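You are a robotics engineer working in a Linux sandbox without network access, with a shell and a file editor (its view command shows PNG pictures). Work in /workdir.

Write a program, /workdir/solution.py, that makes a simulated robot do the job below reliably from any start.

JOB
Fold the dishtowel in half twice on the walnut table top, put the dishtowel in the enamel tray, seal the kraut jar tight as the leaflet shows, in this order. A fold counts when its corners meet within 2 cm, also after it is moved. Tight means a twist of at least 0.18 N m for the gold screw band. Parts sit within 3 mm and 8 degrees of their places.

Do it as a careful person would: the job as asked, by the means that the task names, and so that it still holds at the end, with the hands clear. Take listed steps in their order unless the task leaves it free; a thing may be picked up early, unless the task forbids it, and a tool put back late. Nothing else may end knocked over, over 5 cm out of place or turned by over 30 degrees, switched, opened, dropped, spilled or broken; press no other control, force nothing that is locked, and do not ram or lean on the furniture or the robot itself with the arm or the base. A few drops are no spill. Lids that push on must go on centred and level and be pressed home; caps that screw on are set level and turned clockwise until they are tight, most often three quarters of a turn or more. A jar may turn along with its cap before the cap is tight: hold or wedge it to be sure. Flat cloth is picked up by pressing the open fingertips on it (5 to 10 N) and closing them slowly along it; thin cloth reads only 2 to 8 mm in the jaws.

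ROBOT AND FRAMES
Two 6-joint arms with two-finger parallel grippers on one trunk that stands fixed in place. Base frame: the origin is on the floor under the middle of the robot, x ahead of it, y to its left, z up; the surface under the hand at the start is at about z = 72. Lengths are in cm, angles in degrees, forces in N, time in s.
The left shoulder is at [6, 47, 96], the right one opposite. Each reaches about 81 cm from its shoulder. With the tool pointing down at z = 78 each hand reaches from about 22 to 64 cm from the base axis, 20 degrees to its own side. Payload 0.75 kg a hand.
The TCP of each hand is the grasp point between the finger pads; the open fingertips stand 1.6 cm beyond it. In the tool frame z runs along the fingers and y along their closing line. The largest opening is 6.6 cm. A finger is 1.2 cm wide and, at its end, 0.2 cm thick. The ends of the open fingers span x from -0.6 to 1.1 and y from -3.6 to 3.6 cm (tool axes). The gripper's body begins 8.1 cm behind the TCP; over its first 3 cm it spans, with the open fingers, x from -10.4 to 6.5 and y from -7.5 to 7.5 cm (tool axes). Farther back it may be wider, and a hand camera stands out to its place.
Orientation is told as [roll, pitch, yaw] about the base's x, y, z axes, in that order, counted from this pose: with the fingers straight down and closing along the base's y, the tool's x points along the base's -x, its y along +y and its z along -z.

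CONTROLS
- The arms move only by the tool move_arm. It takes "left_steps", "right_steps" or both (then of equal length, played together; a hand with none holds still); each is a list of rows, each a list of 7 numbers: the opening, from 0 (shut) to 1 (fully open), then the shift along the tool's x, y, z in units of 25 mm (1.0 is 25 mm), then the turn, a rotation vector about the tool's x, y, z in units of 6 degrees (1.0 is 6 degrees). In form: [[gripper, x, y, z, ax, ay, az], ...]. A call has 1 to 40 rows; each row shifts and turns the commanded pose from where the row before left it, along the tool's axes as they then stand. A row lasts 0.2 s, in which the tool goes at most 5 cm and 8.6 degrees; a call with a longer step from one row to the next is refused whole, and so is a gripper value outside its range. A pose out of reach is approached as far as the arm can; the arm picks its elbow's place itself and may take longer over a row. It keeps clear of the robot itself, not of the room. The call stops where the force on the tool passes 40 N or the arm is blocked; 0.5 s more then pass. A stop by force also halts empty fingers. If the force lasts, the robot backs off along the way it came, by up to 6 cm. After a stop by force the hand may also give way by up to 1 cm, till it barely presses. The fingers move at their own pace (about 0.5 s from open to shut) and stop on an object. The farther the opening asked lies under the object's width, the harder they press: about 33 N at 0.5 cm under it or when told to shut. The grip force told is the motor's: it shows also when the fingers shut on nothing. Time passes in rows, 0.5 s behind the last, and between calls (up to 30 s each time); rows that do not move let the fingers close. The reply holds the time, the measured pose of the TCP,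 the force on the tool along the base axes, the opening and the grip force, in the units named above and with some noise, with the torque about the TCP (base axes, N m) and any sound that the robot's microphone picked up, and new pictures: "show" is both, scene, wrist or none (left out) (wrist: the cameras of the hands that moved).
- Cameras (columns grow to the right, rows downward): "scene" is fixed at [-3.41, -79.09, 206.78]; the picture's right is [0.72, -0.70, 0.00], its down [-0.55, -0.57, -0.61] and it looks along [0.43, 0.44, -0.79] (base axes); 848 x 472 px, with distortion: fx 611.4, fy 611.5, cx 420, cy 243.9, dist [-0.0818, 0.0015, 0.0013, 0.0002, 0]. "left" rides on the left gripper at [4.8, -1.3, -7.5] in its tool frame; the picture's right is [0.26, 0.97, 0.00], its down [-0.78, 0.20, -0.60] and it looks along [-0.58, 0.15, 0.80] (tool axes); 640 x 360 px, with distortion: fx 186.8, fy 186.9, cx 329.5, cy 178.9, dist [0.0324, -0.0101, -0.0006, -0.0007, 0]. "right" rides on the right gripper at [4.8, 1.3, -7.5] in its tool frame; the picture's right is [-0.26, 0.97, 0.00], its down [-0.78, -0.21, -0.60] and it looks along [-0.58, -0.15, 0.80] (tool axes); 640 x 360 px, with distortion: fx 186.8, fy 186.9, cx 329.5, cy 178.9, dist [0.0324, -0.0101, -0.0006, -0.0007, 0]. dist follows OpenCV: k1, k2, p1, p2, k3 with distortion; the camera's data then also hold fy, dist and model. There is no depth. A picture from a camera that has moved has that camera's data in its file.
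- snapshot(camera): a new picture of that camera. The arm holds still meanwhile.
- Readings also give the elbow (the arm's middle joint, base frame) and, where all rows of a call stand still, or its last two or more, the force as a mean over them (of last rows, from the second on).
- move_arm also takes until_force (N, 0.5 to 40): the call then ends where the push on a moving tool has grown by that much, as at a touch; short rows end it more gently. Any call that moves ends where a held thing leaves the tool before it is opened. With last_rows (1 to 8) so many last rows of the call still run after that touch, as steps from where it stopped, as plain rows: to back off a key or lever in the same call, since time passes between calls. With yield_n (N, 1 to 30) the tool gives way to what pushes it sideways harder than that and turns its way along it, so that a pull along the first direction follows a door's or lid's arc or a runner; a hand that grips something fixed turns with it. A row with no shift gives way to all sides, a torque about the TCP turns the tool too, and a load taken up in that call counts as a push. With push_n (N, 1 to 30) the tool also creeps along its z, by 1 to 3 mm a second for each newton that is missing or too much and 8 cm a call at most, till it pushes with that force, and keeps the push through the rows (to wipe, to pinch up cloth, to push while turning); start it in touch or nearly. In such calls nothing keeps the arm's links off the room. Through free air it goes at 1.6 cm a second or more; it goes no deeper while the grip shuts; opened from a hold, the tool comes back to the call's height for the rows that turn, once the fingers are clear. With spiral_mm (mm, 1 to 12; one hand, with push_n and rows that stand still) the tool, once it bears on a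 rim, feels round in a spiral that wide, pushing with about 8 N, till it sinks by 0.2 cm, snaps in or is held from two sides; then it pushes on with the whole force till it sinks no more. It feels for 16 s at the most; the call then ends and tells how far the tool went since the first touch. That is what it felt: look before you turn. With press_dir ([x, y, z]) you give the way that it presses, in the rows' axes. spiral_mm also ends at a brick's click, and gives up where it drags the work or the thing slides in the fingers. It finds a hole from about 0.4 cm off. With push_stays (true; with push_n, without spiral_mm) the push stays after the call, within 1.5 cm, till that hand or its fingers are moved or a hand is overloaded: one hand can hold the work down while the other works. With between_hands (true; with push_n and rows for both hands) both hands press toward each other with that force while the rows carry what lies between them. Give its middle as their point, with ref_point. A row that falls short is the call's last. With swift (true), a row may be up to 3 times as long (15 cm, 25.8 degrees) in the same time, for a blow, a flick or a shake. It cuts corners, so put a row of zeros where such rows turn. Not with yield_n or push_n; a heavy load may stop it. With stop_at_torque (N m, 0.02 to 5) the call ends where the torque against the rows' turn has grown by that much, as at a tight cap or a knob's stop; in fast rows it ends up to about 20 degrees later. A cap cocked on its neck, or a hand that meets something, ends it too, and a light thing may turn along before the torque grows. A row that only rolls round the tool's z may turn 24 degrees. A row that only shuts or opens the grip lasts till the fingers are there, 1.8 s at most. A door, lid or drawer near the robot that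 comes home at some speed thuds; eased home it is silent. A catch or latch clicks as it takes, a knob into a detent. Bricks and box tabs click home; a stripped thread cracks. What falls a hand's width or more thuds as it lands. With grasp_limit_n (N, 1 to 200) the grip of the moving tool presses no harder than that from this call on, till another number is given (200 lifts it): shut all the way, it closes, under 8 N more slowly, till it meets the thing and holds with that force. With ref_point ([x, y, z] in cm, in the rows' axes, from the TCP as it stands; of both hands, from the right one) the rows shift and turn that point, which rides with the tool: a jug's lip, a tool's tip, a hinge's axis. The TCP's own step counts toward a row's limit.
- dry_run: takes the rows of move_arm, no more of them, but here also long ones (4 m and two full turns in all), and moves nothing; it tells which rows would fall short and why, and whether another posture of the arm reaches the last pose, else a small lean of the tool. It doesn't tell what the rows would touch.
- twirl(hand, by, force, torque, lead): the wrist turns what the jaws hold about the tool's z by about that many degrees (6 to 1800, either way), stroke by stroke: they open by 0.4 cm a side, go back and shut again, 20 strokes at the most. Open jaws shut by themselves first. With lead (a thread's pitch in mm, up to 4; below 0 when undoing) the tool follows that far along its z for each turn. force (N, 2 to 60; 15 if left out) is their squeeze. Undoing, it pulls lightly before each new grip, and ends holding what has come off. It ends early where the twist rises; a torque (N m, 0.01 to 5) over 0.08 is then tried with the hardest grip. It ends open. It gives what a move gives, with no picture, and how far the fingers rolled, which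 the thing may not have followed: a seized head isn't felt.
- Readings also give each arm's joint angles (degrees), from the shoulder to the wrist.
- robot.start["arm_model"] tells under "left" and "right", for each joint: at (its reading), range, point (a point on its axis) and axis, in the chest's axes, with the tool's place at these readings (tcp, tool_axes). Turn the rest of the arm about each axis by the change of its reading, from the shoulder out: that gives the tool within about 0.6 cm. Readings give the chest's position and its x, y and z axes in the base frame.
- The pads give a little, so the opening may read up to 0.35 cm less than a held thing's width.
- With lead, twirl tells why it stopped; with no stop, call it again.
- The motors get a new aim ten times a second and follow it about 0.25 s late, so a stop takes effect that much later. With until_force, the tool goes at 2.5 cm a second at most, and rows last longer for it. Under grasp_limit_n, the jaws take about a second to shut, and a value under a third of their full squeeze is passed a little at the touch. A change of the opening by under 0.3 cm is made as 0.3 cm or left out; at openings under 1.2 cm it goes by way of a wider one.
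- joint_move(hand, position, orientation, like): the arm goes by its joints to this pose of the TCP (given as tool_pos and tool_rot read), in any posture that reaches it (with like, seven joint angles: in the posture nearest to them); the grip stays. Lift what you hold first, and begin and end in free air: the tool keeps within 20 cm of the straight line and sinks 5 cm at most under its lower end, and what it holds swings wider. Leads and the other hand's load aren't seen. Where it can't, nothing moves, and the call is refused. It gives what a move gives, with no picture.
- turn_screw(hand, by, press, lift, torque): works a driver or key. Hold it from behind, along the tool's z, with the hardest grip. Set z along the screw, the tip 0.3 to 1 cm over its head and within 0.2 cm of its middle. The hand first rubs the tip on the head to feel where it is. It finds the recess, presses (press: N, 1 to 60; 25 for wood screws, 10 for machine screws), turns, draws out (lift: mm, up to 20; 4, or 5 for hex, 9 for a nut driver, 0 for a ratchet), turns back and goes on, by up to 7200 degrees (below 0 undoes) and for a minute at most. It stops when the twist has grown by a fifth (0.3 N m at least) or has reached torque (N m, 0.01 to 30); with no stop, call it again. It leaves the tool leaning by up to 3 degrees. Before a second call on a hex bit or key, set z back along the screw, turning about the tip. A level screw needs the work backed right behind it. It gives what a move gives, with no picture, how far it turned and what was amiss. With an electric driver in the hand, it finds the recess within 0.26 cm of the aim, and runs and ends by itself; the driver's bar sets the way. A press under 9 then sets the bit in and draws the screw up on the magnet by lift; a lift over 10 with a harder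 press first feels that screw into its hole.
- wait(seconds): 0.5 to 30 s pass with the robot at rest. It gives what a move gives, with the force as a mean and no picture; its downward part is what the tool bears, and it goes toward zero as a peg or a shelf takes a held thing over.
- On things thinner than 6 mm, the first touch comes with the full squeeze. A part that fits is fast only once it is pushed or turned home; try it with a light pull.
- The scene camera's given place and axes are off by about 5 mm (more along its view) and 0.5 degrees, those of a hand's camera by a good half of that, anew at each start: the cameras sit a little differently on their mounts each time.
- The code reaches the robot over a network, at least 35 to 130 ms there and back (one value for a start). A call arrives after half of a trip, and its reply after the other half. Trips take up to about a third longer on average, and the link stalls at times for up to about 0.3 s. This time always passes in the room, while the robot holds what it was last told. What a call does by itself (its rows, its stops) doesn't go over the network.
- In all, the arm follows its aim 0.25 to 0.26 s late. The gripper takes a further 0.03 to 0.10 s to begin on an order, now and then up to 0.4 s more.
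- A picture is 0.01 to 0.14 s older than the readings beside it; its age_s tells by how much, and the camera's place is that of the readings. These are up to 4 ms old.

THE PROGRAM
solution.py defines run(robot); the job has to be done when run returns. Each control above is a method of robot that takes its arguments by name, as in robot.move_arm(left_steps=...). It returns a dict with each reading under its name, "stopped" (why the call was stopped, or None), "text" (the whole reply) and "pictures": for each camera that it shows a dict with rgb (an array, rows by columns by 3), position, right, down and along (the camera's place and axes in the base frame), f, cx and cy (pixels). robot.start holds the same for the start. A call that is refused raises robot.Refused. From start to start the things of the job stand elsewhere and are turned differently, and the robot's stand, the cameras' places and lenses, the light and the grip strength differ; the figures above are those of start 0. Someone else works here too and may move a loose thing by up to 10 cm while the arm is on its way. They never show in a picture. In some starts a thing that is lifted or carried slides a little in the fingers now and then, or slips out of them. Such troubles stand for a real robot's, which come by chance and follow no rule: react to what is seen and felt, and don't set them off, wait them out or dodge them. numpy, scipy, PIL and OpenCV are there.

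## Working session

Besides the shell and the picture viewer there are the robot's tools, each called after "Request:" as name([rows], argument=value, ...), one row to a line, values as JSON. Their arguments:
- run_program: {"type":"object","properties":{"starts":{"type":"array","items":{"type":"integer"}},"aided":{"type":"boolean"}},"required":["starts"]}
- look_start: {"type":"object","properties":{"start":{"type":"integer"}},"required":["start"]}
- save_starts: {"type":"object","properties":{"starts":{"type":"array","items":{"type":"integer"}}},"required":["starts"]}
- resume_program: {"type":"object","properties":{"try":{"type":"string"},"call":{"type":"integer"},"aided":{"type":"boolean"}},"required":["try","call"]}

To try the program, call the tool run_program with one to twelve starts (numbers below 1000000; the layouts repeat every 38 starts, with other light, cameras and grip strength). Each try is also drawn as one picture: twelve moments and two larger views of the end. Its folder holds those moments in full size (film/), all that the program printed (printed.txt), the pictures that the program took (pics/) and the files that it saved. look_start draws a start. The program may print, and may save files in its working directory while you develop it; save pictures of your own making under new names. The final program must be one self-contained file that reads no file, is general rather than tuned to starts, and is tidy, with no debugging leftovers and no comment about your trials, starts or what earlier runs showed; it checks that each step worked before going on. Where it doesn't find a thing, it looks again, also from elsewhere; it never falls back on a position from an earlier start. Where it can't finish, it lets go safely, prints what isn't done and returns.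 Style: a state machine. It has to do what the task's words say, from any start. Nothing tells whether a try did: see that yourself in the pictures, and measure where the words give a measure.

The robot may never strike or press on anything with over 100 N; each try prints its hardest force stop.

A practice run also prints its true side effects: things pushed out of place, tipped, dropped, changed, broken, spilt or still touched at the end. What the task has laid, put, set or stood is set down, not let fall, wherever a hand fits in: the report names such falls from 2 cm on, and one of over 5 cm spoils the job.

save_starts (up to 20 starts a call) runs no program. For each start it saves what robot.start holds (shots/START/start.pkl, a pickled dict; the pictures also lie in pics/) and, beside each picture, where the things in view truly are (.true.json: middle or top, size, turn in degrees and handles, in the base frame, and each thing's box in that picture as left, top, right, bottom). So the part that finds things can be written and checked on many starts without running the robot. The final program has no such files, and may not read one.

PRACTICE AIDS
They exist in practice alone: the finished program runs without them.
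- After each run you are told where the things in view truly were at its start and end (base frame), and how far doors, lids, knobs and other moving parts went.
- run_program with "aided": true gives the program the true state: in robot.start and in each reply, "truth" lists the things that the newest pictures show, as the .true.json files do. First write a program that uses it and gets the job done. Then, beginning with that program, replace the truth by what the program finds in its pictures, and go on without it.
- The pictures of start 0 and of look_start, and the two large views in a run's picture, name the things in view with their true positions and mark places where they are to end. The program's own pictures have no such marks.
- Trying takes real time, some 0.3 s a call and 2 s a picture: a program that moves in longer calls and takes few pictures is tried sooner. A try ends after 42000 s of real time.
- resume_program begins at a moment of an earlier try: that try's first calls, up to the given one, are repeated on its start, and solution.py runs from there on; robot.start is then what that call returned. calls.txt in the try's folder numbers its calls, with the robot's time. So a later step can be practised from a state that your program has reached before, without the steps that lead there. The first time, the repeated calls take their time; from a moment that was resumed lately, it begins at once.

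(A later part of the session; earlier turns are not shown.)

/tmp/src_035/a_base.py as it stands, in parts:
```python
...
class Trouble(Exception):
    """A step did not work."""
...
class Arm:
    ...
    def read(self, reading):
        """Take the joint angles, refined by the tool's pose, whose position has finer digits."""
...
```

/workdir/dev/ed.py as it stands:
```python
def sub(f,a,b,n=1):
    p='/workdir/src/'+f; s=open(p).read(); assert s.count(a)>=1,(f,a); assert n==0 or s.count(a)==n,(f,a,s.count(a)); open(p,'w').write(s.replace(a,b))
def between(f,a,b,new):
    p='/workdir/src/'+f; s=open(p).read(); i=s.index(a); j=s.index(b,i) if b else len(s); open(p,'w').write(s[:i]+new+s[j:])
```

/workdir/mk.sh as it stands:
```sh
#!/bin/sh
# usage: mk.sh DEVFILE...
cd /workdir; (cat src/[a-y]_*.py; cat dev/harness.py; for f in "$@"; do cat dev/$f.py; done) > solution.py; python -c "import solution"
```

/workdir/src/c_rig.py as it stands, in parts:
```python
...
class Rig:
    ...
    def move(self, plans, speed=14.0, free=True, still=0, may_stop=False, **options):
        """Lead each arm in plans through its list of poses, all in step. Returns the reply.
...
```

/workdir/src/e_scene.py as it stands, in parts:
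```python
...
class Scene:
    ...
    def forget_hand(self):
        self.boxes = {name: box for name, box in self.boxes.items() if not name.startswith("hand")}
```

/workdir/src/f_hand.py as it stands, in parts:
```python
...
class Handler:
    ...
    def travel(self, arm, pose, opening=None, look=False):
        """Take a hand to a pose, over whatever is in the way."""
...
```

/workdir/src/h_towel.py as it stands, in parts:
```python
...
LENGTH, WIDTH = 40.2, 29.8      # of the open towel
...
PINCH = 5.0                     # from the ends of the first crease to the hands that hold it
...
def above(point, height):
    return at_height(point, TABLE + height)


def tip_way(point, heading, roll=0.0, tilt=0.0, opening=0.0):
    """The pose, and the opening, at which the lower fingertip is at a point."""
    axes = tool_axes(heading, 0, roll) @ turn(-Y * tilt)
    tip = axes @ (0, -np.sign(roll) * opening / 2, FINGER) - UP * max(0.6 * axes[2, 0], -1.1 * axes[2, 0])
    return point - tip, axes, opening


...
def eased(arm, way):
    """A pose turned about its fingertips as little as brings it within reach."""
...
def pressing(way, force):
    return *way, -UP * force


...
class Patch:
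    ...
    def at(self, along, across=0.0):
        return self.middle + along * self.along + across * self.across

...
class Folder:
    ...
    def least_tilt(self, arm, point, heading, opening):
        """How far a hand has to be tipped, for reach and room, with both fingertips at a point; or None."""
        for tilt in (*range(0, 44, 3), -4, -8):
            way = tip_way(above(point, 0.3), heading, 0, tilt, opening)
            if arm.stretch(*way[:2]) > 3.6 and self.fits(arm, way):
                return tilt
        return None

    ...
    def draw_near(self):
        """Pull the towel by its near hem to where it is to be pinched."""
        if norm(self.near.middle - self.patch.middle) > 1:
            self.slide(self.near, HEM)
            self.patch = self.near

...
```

```bash
cd /workdir; python3 - <<'E'
exec(open('/workdir/dev/ed.py').read())
f='h_towel.py'
between(f,'    def slide(self, goal, offset):','    def draw_near(self):','''    def stroke(self, arm, goal, offset):
        """Poses over and on the towel at which a hand begins and ends a slide, with the least tilt."""
        side, options = np.sign(arm.shoulder[1]), []
        self.scene.forget_hand()
        for inset, swung in itertools.product((PINCH, PINCH + 4), (90, 45)):
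            stands = [(patch.at(side * (LENGTH / 2 - inset), offset), patch.heading - 90 - swung * side) for patch in (self.patch, goal)]
            if None not in (tilts := [self.least_tilt(arm, *stand, 3) for stand in stands]):
                options.append((max(tilts), [eased(arm, tip_way(above(point, height), heading, 0, tilt, 3))
                                             for (point, heading), tilt in zip(stands, tilts) for height in (7, 0.3)]))
        if not options:
            raise Trouble("there is no room for a hand on the towel")
        return min(options, key=lambda option: option[0])[1]

    def slide(self, goal, offset):
        """Press both hands on a line along the towel, and slide them as the towel would go to another place."""
        ways = {arm: self.stroke(arm, goal, offset) for arm in self.rig.arms}
        for arm in ways:
            self.handler.travel(arm, ways[arm][0][:2], 3)
        self.rig.move({arm: [first, pressing(first, 6), pressing(last, 6), last, over] for arm, (_, first, over, last) in ways.items()},
                      speed=6, free=False)

''')
E
./mk.sh z2 p2; cd dev; (FAIL=1 OMP_NUM_THREADS=1 python3 mockj.py "range(0,19)" cloth > /tmp/m1.txt 2>&1 &  FAIL=1 OMP_NUM_THREADS=1 python3 mockj.py "range(19,38)" cloth > /tmp/m2.txt 2>&1; wait); cat /tmp/m1.txt /tmp/m2.txt | sed -E 's/ t[0-9]+ calls.*bad ([0-9]+).*\| [-0-9 ]*/ bad \1 /' | sed "s/'pinch_towel provoked'//" | cut -c1-110 | tr '\n' ';'
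```

```text
0 ok bad 0 {};1 ok bad 0 {};2 ok bad 0 {};3 ok bad 0 {};4 ok bad 0 {};5 ok bad 0 {};6 ok bad 0 {};7 ok bad 0 {};8 ok bad 0 {};9 ok bad 0 {};10 ok bad 0 {};11 ok bad 0 {};12 ok bad 0 {};13 ok bad 0 {};14 ok bad 0 {};15 ok bad 0 {};16 ok bad 0 {};17 ok bad 0 {};18 ok bad 0 {};19 ok bad 0 {};20 ok bad 0 {};21 ok bad 0 {};22 ok bad 0 {};23 ok bad 0 {};24 ok bad 0 {};25 ok bad 0 {};26 ok bad 0 {};27 ok bad 0 {};28 ok bad 0 {};29 ok bad 0 {};30 ok bad 0 {};31 ok bad 0 {};32 ok bad 0 {};33 UNDONE bad 0 {, 'make_room there is no way to move the band'};34 ok bad 0 {};35 ok bad 0 {};36 ok bad 0 {};37 ok bad 0 {};
```

```bash
cd /workdir; grep -v "^ " /tmp/mock33.txt | cut -c1-120 | head -50
```

```text
[0 t0] STATE cached
[0 t0] STATE parts
[2 t5] STATE make_room
[2 t5] clearing band 0.3
[5 t12] TROUBLE make_room there is no way to move the band 
[5 t12] STATE drop_and_make_room
[5 t12] STATE make_room
[5 t12] clearing band 0.3
[8 t17] TROUBLE make_room there is no way to move the band 
[8 t17] STATE drop_and_make_room
[8 t17] STATE make_room
[8 t17] plan [0. 0.] [0, 0] [34.   -3.93] 90 3.8 5
[8 t17] STATE reach_towel
[10 t23] flat
[10 t23] STATE pinch_towel
[16 t31] hems near [2.85 2.85] far [2.45 2.45]
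[16 t31] TROUBLE pinch_towel provoked 
[16 t31] STATE smooth_towel
[23 t46] raised
[26 t56] raised
[36 t76] STATE make_room
[36 t76] clearing band 0.0
[39 t83] TROUBLE make_room there is no way to move the band 
[39 t83] STATE drop_and_make_room
[39 t83] STATE make_room
[39 t83] clearing band 0.0
[42 t88] TROUBLE make_room there is no way to move the band 
[42 t88] STATE drop_and_make_room
[42 t88] STATE make_room
[42 t88] clearing band 0.0
[45 t93] TROUBLE make_room there is no way to move the band 
[45 t93] STATE give_up
```

```bash
cd /workdir; cat src/f_hand.py
```

```text
# ---------------------------------------------------------------- handling the round things

GRIPS = {       # radius, the stretch of the body's height that the fingertips may take, and the force
    "jar": (2.55, 10.2, 11.2, 200), "weight": (0.475, 0.95, 2.0, 20), "gasket": (2.55, 0.05, 0.4, 14),
    "lid": (1.19, 1.1, 2.0, 20), "band": (2.88, 0.8, 1.5, 200), "bung": (1.1, 1.15, 1.6, 12),
    "chamber": (1.6, 2.0, 3.6, 16), "bell": (0.95, 2.2, 2.7, 10), "cap": (1.9, 0.4, 1.2, 14),
}
OVERVIEW = ((33, 18), (31, 36), (35, 53), (52, 53), (66, 47), (49, 35), (64, 28), (50, 16))
FARTHER = ((50, -4), (34, -4))


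def grip_opening(name):
    return min(2 * GRIPS[name][0] + 1.4, JAWS)


def nominal_load(name, slant, deeper=0.0):
    """A body in the frame of a tool that grips it at this angle to its axis."""
    _, low, high, _ = GRIPS[name]
    axis = UP @ tool_axes(0, slant)
    height = (low + high) / 2 + ((high - low) / 2 - 0.62 * abs(axis[0]) + deeper) * axis[2]
    beyond = (UP - axis * axis[2]) * 0.55 / max(abs(axis[0]), 0.5)
    return Body(name, FINGER * UP - beyond - axis * height, axis)


def bringing(load, target, axes):
    """The tool pose, turned as little as can be from these axes, that has its load at a target."""
    axes = swing(axes @ load.axis, target.axis) @ axes
    return target.foot - axes @ load.foot, axes


class Handler:
    """Moves the hands among the things, and the round things with the left hand."""

    def __init__(self, rig, scene):
        self.rig, self.scene, self.arm = rig, scene, rig.left
        self.load = None        # the body in the left hand, in the tool's frame
        self.close_views = []   # of the body that was last looked for

    def load_of(self, arm):
        return self.load if arm is self.arm else None

    def plan_for(self, arm):
        self.scene.mind_hand(next(other for other in self.rig.arms if other is not arm).goal)

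    def hopping(self, way, margins, openings, load):
        """The poses of a way, raised where they would have less room than the margins."""
        lifts, steps = np.zeros(len(way)), np.arange(len(way))
        for k in steps:
            while lifts[k] < 20:
                lack = margins[k] - min(self.scene.room(raised(way[k], lifts[k]), width, load=load) for width in openings)
                if lack <= 0:
                    break
                lifts[k] += max(lack, 0.5)
        lifts = np.max(lifts - 2.0 * np.maximum(np.abs(steps - steps[:, None]) - 1, 0), 1)
        return [raised(step, lift) for step, lift in zip(way, lifts)]

    def travel(self, arm, pose, opening=None, look=False):
        """Take a hand to a pose, over whatever is in the way."""
        self.plan_for(arm)
        start, opening = arm.goal, arm.opening if opening is None else opening
        load = self.load_of(arm)
        count = int(max(norm(pose[0] - start[0]) / 2.7, arm.turn_to(pose) / 6.4)) + 1
        way, arm.goal = [start] + arm.path(pose, count), start
        if not all(arm.reaches(*step) for step in way[1:-1] if arm.stretch(*step) > 3):
            way[1:-1] = map(arm.true_pose, np.linspace(arm.joints_for(*start, arm.q), arm.joints_for(*pose), count + 1)[1:-1])
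            log('by joints') #DEV
        margins = [min(1.5, *(norm(p[:2] - end[:2]) / 2 + norm(turn_of(axes.T @ r)) / 12 - 0.3 for end, axes in (start, pose)))
                   for p, r in way]
        way = self.hopping(way, margins, [arm.width] if load else [arm.width, opening], load)
        for position, axes in way[1:-1]:
            position -= unit(at_height(position - arm.shoulder, 0)) * max(0, 3 - arm.stretch(position, axes))
        way = way[int(way[0][0][2] == start[0][2]):] + [pose] * int(way[-1][0][2] > pose[0][2] + 0.01)
        plans = {arm: [(*step, opening) for step in way]}
        return self.rig.move_and_look(plans, speed=20)[0] if look else self.rig.move(plans, speed=20, still=1)

    def park(self, arm):
        side = np.sign(arm.shoulder[1])
        self.travel(arm, (np.array([33, 30 * side, 95.0]), tool_axes(-45 * side, 10)), None if self.load_of(arm) else JAWS)

    def viewpoint(self, arm, spot, distance, steep, heading):
        """A pose that sees a spot, as near as can be to this angle from the vertical and this heading."""
        self.plan_for(arm)
        sight = unit((1.8, 0, FINGER) - arm.mount[0])
        options = itertools.product(range(-180, 180, 15), range(-45, 46, 15), (0, 4, 8))
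        for spin, lean, more in sorted(options, key=lambda o: abs(o[0]) / 4 + abs(o[1]) + 4 * o[2]):
            axes = tool_axes(heading + spin, steep + lean - angle(sight, UP))
            pose = spot - axes @ (arm.mount[0] + sight * (distance + more)), axes
            if arm.stretch(*pose) > 4 and self.scene.room(pose, JAWS, load=self.load_of(arm)) > 1.5 and arm.reaches(*pose):
                return pose
        raise Trouble("there is no way to look at " + str(spot.round()))

    def look_at(self, arm, *sight):
        return self.travel(arm, self.viewpoint(arm, *sight), None if self.load_of(arm) else JAWS, look=True)

    def overview(self, spots=OVERVIEW):
        return [self.look_at(self.arm, np.array([x, y, TABLE]), 27, 5, 100 if x > 45 and y > 5 else 60 * (y > 5)) for x, y in spots]

    def look_for(self, name, distance, span):
        """Search two views of the place where a body was. Returns whether it is within the span of there."""
        spot, poses = self.scene.bodies[name].middle, []
        for spin in (60, -15):
            with contextlib.suppress(Trouble):
                poses.append(self.viewpoint(self.arm, spot, distance, 22, bearing(spot - self.arm.shoulder) + spin))
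        self.close_views = [self.travel(self.arm, pose, JAWS, look=True) for pose in poses]
        return bool(poses) and self.scene.search(name, self.close_views, (spot - span, spot + span), SURE)

    def inspect(self, name):
        """Look at a body from close by, and search for it if it is not where it was."""
        bodies = self.scene.bodies
        for attempt in range(2):
            if last := bodies.get(name):
                if self.look_for(name, 16, 8) or self.look_for(name, 25, 20):
                    if norm(bodies[name].middle - last.middle) > 3:
                        self.look_for(name, 16, 8)
                    return bodies[name]
                del bodies[name]
            if attempt or not self.scene.search(name, self.overview(OVERVIEW + FARTHER), WHOLE_AREA):
                raise Trouble(f"the {name} is not to be found")

    def strain(self, load, pose):
        """By how much the arm is too straight: there its friction reads as a force that stops it."""
        return max(0, (11 if load.name == "jar" else 5.5) - self.arm.stretch(*pose))

    def best_pose(self, load, target, heading, without=(), least_room=0.0):
        """A roomy and reachable tool pose that has a load at a target, near a heading; or None."""
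        self.plan_for(self.arm)
        frame = turn(UP * bearing(target.axis)) @ turn(Y * target.lean)
        opening, options = grip_opening(load.name), []
        for spin in range(0, 360, 12):
            pose = bringing(load, target, frame @ tool_axes(spin) @ swing(load.axis, -UP))
            if angle(pose[1][:, 2], -UP) < 62 and abs(pose[1][2, 1]) < 0.3 and self.arm.stretch(*pose) > 2.5:
                room = min(self.scene.room(raised(pose, lift), opening, (load.name, *without)) for lift in (0, 4))
                cost = abs(wrap(bearing(np.cross(pose[1][:, 1], UP)) - heading)) / 90 - 3 * min(room, 0.6)
                cost += self.strain(load, pose) / 4
                options += [(cost, pose)] * bool(room > least_room)
        return next((pose for _, pose in sorted(options, key=lambda option: option[0])
                     if self.arm.reaches(*pose) and self.arm.reaches(*raised(pose, 4))), None)

    def grasps(self, body, limit=180, without=("peg",), least_room=0.0):
        """Ways to pick a body up, as pairs of the load that it makes and the tool's pose; the best first."""
        found, slants = [], sorted({0, *range(-180, 181, 10), *range(-45, 46, 10)})
        for slant, deeper in itertools.product(slants, (0.5, 0.2, 0) if body.name == "gasket" else (0,)):
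            if abs(slant) <= limit and abs(abs(slant) - body.lean) <= 50:
                load = nominal_load(body.name, slant, deeper)
                if pose := self.best_pose(load, body, bearing(body.middle - self.arm.shoulder) + 30, without, least_room):
                    found.append((abs(slant) + 7 * self.strain(load, pose) - 80 * deeper, load, pose))
        return [grasp[1:] for grasp in sorted(found, key=lambda grasp: grasp[0])]

    def pick(self, load, pose):
        """Pick a body up and hold it just clear of where it was."""
        rig, arm, name = self.rig, self.arm, load.name
        body, (radius, _, _, force) = self.scene.bodies[name], GRIPS[name]
        hover = body.hull()[:, 2].max() + 1.2 - (pose[0] + FINGER * pose[1][:, 2])[2]
        view = self.travel(arm, raised(pose, hover), grip_opening(name), look=True)
        others, slack = self.scene.others(), (1, 1, 0.08) + ((1, 1, 5) if 12 < body.lean < 168 else (0.1, 0.1, 0.1))
        body = body.aligned([view], others, 0.8).fitted([view], others, slack)
        log('low look', describe(body)) #DEV
        if body.merit < (0.15 if name == "jar" else 0.35):
            raise Trouble(f"the {name} is no longer there")
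        pose = bringing(load, body, pose[1])
        rig.move({arm: [raised(pose, hover - 0.6)]}, speed=6, still=1)
        rig.settle([arm], 0.15, 2)
        rig.move({arm: [pose]}, speed=5, still=1)
        rig.settle([arm], 0.08, 3)
        if name == "gasket" and body.bottom() < TABLE + 0.3 and body.lean < 8:
            rig.move({arm: [(*raised(pose, -0.15), None, -2.5 * UP)]}, speed=2, free=False, still=1)
        load = body.seen_from(arm.pose)
        log('at grasp', round(arm.error(), 2), load.foot, arm.force) #DEV
        rig.grip([arm], 0, 0, grasp_limit_n=force)
        log('gripped', arm.width) #DEV
        if not radius < arm.width < 2 * radius + 0.3:
            self.release(name)
            raise Trouble(f"the {name} is not in the fingers")
        self.load = load.moved(-Y * load.middle[1])
        del self.scene.bodies[name]

    def holds(self):
        if self.rig.stopped:        # a stop halts the fingers too
            self.rig.grip([self.arm], 0, 0)
        return self.arm.width > GRIPS[self.load.name][0]

    def held(self):
        return self.load.carried(self.arm.pose)

    def measure_load(self, views, base=()):
        """Fit the load to the views; it may have slid in the fingers."""
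        name, frame, others = self.load.name, self.arm.pose[1], self.scene.others()
        fit = self.held().fitted(views, others, (0.1, 0.1, 0.1, 0.5, 1.5, 0.5), (3, 2, 2, 1.5, 1.5), frame)
        if fit.merit < 0.75:
            guesses = [self.held().moved(0, turn(frame[:, 1] * lean)).aligned(views, others, 1.0, frame[:, [0, 2, 1]])
                       for lean in (0, -6, 6)]
            slid = max(guesses, key=lambda guess: guess.merit).fitted(views, others, (0.5, 0.1, 0.5, 1, 3, 1), frame=frame)
            fit = slid if slid.merit > fit.merit + 0.06 + 0.01 * angle(slid.axis, fit.axis) else fit
        self.load = fit.seen_from(self.arm.pose)
        log('load', self.load.foot, self.load.axis, 'merit', round(fit.merit, 2), 'w', self.arm.width, describe(fit)) #DEV
        if not self.holds():
            raise Trouble(f"the {name} has slipped out")

    def release(self, name, gap=1.2):
        """Open the fingers and draw the hand up."""
        opening = min(max(self.arm.width, 2 * GRIPS[name][0]) + gap, JAWS)
        if self.load:
            self.scene.bodies[name], self.load = self.held(), None
        self.rig.grip([self.arm], opening, opening)
        self.rig.move({self.arm: [raised(self.arm.pose, 1.0)]}, speed=4, free=False)
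        self.rig.move({self.arm: [raised(self.arm.goal, 3.5)]}, speed=8, still=1)

    def free_spots(self, body, avoid):
        """Places on the table within easy reach and away from a point, the best first."""
        spots = grid((max(self.scene.near_edge + 5, 28), 12), (58, 46), 2.0, TABLE + 0.5).reshape(-1, 3)
        gaps, reach = self.scene.gaps(spots, (body.name,)), norm((spots - self.arm.shoulder)[:, :2])
        cost = 0.05 * norm(spots - body.middle) + np.maximum(7 - gaps, 0) + 0.3 * np.maximum(np.abs(reach - 42) - 7, 0)
        cost += 0.6 * np.maximum(16 - norm(spots - avoid), 0)
        return spots[np.argsort(cost)[:9:3]]

    def relay(self, body, avoid):
        """Put a body down at a handier place away from a point: upright, or else so that it can be stood up next."""
        shoulder, spots = self.arm.shoulder, self.free_spots(body, avoid)
        targets = [Body(body.name, spot, turn(np.cross(UP, toward(bearing(spot - shoulder) + spin)) * lean) @ UP).resting(TABLE)
                   for lean in ((0,) if body.lean < 45 else (0, 90) if body.lean < 120 else (90, 100))
                   for spin in ((180, 120, -120, 90, -90, 0) if lean else (0,)) for spot in spots]
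        for least_room in (0, -0.5):
            for target, (load, pose) in itertools.product(targets, self.grasps(body, least_room=least_room)):
                if abs(angle(load.axis, -UP) - target.lean) < 51:
                    down = self.best_pose(load, target, bearing(target.foot - shoulder), (), least_room)
                    if down and (target.lean < 1 or least_room or self.grasps(target, 60)):
                        self.pick(load, pose)
                        return self.put_down(target, down[1])
        raise Trouble(f"there is no way to move the {body.name}")

    def lift(self):
        self.measure_load(self.rig.move_and_look({self.arm: [raised(self.arm.goal, 1.8)]}, speed=5))

    def put_down(self, target, axes):
        self.lift()
        self.measure_load([self.travel(self.arm, raised(bringing(self.load, target, axes), 1.5), look=True)])
        pose = bringing(self.load, target, axes)
        self.rig.move({self.arm: [raised(pose, 0.3)]}, speed=5, still=1)
        self.rig.settle([self.arm], 0.1, 2)
        self.rig.move({self.arm: [(*raised(pose, -0.1), None, -UP)]}, speed=3, free=False, still=1)
        self.release(target.name)

    def set_aside(self):
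        """Put down what is in the left hand, or give it up if it has slipped out."""
        if not self.load:
            return
        body, jar = self.held(), self.scene.bodies.get("jar")
        if self.holds() and body.name == "jar":
            self.rig.move({self.arm: [raised(self.arm.pose, TABLE - body.bottom())]}, speed=2, free=False, still=2, may_stop=True)
        elif self.holds() and not (jar and norm((body.foot - jar.foot)[:2]) < 1):
            return self.put_down(Body(body.name, self.free_spots(body, body.foot)[0], body.axis).resting(TABLE), self.arm.goal[1])
        self.release(body.name)
        self.scene.bodies[body.name] = body.resting(TABLE)

    def jar_route(self):
        """Points along a way among the things to a place where both hands can work at the jar."""
        jar = self.scene.bodies["jar"]
        points = grid((self.scene.near_edge + 6, -8), (78, 50), 1.0, TABLE + 1.2)
        index, points = np.arange(points[..., 0].size).reshape(points.shape[:2]), points.reshape(-1, 3)
        gaps = self.scene.gaps(points, ("jar",)) - jar.radius
        reach = norm((points - self.arm.shoulder)[:, :2])
        toll = np.interp(gaps, (0.3, 0.7, 2), (40, 6, 1)) + np.interp(reach, (58, 70, 74), (0, 2, 200))
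        a, b = np.hstack([[index[:-1, 1:-1].ravel(), np.roll(index, (-i, -j), (0, 1))[:-1, 1:-1].ravel()]
                          for i, j in ((0, 1), (1, 0), (1, 1), (1, -1))])
        graph = sparse.csr_matrix(((toll[a] + toll[b]) / 2 * norm(points[a] - points[b]), (a, b)), (len(points),) * 2)
        way, previous = sparse.csgraph.dijkstra(graph, False, norm(points - jar.foot).argmin(), True)
        cost = (0.03 * way + np.maximum(reach - 49, 0) ** 2 / 4 + np.maximum(8 - gaps, 0) ** 2 / 3 + 0.3 * np.maximum(points[:, 0] - 46, 0)
                + 0.5 * np.maximum(norm((points - self.rig.right.shoulder)[:, :2]) - 72, 0))
        route = [cost.argmin()]
        while previous[route[0]] >= 0:
            route.insert(0, previous[route[0]])
        return ndimage.uniform_filter1d(np.vstack([jar.foot, points[route]]), 3, 0, mode="nearest")

    def move_jar(self):
        rig, arm, jar = self.rig, self.arm, self.inspect("jar")
        route = self.jar_route()
        for name in PARTS:
            if name in self.scene.bodies and norm((self.scene.bodies[name].middle - route[-1])[:2]) < 11 and name != "gasket":
                self.relay(self.inspect(name), route[-1])
        route = self.jar_route()
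        log('route', route[0], route[-1], len(route)) #DEV
        for load, pose in self.grasps(jar, 50):
            way = [bringing(load, Body("jar", at_height(point, jar.foot[2])), pose[1]) for point in route[::-2][::-1]]
            if all(arm.reaches(*raised(step, 4)) and self.scene.room(step, JAWS, ("jar",)) > 0.5 for step in way):
                break
        else:
            raise Trouble("there is no way to move the jar")
        self.pick(load, pose)
        down = at_height(way[-1][0], arm.goal[0][2]), arm.goal[1]
        way = [(at_height(position, down[0][2] + 0.7), down[1]) for position, _ in [arm.goal] + way]
        way = [(*step, None, 6 * UP) for step in self.hopping(way, [0.4] * len(way), [arm.width], self.load)]
        log('jar lifts', max(w[0][2] for w in way) - down[0][2]) #DEV
        rig.move({arm: way[:1]}, speed=3, free=False, still=1)
        log('jar up', arm.pose[0] - arm.goal[0]) #DEV
        rig.move({arm: way[1:]}, speed=9, free=False, still=1)
        log('jar there', arm.pose[0] - arm.goal[0], arm.width, arm.force) #DEV
        rig.move({arm: [(*down, None, -UP)]}, speed=2, free=False, still=2)
        self.release("jar")
```

```bash
cd /workdir; ls; cat dev/p2.py; cat dev/z2.py; cat mk.sh
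```

```text
bak_036
dev
mk.sh
ov.py
ov.txt
ov2.py
pics
runs
shots
solution.py
src
start0
v
MODES={'cloth':range(1000)}; FRESH=[]; LOOK=[]; KEYS=['POP']
PLAN={0:[{'left':1.2}],2:[{'right':-1.2}],8:[{'left':-1.2}],10:[{'right':1.2}],15:[{'left':1.2,'right':-1.2}],20:[{'left':-1.2,'right':1.2}]}
POP={}
def moved(f):
    k=[k for k in TAP.kept if k[1]=='flat'][-1]; d=-(corners()-k[3])@f.patch.across; log('true near',d[[0,1]].round(1),'far',-d[[3,2]].round(1),[a.width for a in f.rig.arms])
def corners(): return np.array(TAP.T['dishtowel']['own_corners'])
def spread():
    C=corners(); return np.round([norm(C[i]-C[j]) for i,j in((0,3),(1,2),(0,1),(3,2),(0,2),(1,3))],1)
def note(f,tag,views=None):
    p=f.patch; C=corners(); H=np.array(TAP.T['dishtowel']['corners']); m=(C[0]+C[3])/2
    TAP.kept.append((len(TAP.log)-1,tag,(p.middle,p.heading,p.length,p.breadth),C,H))
    if tag=='flat': return log(tag,'err',(p.middle-C.mean(0))[:2],round(p.heading-bearing(C[0]-C[1]+C[3]-C[2]),1),round(p.length,1),round(p.breadth,1))
    if tag=='fitted': return log(tag,p.middle[:2],round(p.heading),round(p.length,1),round(p.breadth,1),'corners at',np.array([(C.mean(0)-p.middle)@p.along,(C.mean(0)-p.middle)@p.across]),H.tolist())
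    if tag in('laid','pinned','slid','gripped','released','before','spun','raised','wall'): return log(tag,spread()[:2],' '.join(f"c{i}({(C[i]-p.middle)@p.along:+.1f},{(C[i]-p.middle)@p.across:+.1f},{C[i,2]-72:.1f})" for i in(0,3,2,1)))
    log(tag,'REL',' '.join(f"c{i}({(C[i]-m)@p.along:+.1f},{(C[i]-m)@p.across:+.1f})" for i in(0,3,2,1)),'max',spread().max(),'z',(C[[0,3,2,1],2]-72).round(1).tolist(),'top',TAP.T['dishtowel']['top_z'],'m',m[:2].round(1).tolist(),'w',TAP.rig.right.width)
def true_left(f,c,hd):
    C=corners(); t=level(C[0]+C[3])/2+.65*toward(hd); log('left corner err',round((c-t)@toward(hd),2),round((c-t)@toward(hd+90),2),'heading',round(hd,1)); return c if c.any() else t
def true_scene(scene):
    T=TAP.T; scene.near_edge=T[NAMES['table']]['top'][0]-34.5
    for k in ['jar']+PARTS:
        if t:=T.get(NAMES[k]):
            b=Body(k,np.zeros(3),turn(UP*t['yaw']*1.7)@turn(X*t['tilt']*(t['tilt']>5))@UP); scene.bodies[k]=b.moved(np.array(t['centre'])-b.middle).resting(t['foot_top_z'][0] if t['tilt']<30 else 72)
    if t:=T.get(NAMES['board']): scene.boxes['board']=Box(at_height(t.get('centre',t.get('top')),72),(19.4,8.4,2),turn(UP*(t['yaw']+90)))

def dump_towel(job):
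    rig,h=job.rig,job.handler; R=rig.right; C=corners()
    for a in rig.arms: job.free_hand(a)
    h.park(rig.left); c=np.array(TAP.T['dishtowel']['centre']); tray=h.scene.boxes['tray'].middle
    if c[1]<-24: return h.park(R)
    p=at_height(c+([-2,-14,0] if spread().max()>45 else [0,-3,0]),TABLE+.2+FINGER); p[0]=min(p[0],50); B=tool_axes(90,0)
    h.travel(R,(p+UP*3,B),6)
    for k in range(3):
        rig.move({R:[(p,B,6),(p,B,None,-UP*10)]},speed=5,free=False,still=1,may_stop=True); rig.grip([R],3,0,0); rig.move({R:[(p+UP*3,B)]},speed=6,free=False,may_stop=True)
        if R.width>.1: break
    q=np.array([min(tray[0],50),tray[1]-6,84]); rig.move({R:[(p+[0,-8,8],B),(q,B),(q+[0,-8,-2],B)]},free=False,may_stop=True); rig.grip([R],JAWS); h.park(R)
def on_trouble(job,state):
    if state==job.give_up and MODE=='full' and 'jar' in job.scene.bodies and not hasattr(job,'dumped') and TASKS[3]!=job.undone[0] and len(job.sealer.stack)==1 and job.sealer.axes is None:
        job.dumped=1; job.handler.set_aside(); dump_towel(job); job.undone=job.undone[-1:]; return job.place_jar
    return state
_survey,_parts,_jar,_towel=Job.survey,Job.find_parts,Job.place_jar,Job.find_towel
def cached(job):
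    if not os.path.exists(f'/workdir/dev/cal/{START}.v2') or START in FRESH:
        n=_survey(job); t=job.scene.boxes['tray']; pickle.dump([(a.offsets,a.sag,a.mount) for a in job.rig.arms],open('cal.pkl','wb')); return n
    job.scene.boxes=cached_calibration(job.rig)[0].boxes; job.scene.near_edge=TAP.T[NAMES['table']]['top'][0]-34.5
    return job.find_parts
def parts(job):
    if MODE!='cloth': _parts(job)
    else:
        true_scene(job.scene)
        for a in job.rig.arms: job.handler.park(a)
    if MODE=='seal': job.dumped=1; dump_towel(job); job.undone=job.undone[-1:]; return job.place_jar
    if job.views: return job.find_towel
    C=corners(); job.folder.patch=Patch(C.mean(0)+[.4,-.4,0],bearing(C[0]-C[1]+C[3]-C[2])-1,LENGTH,WIDTH)
    return job.look_for_towel if START in LOOK else job.make_room
def jar(job): return _jar(job) if MODE!='cloth' else None
Job.survey,Job.find_parts,Job.place_jar=cached,parts,jar
def experiment(tap):
    global MODE
    MODE=next((m for m,ss in MODES.items() if START in ss),'full')
    if START in PLAN: globals().update(zip(KEYS,PLAN[START])); log(PLAN[START])
    job=Job(tap); tap.rig=job.rig; tap.job=job; job.run()
#!/bin/sh
# usage: mk.sh DEVFILE...
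cd /workdir; (cat src/[a-y]_*.py; cat dev/harness.py; for f in "$@"; do cat dev/$f.py; done) > solution.py; python -c "import solution"
```

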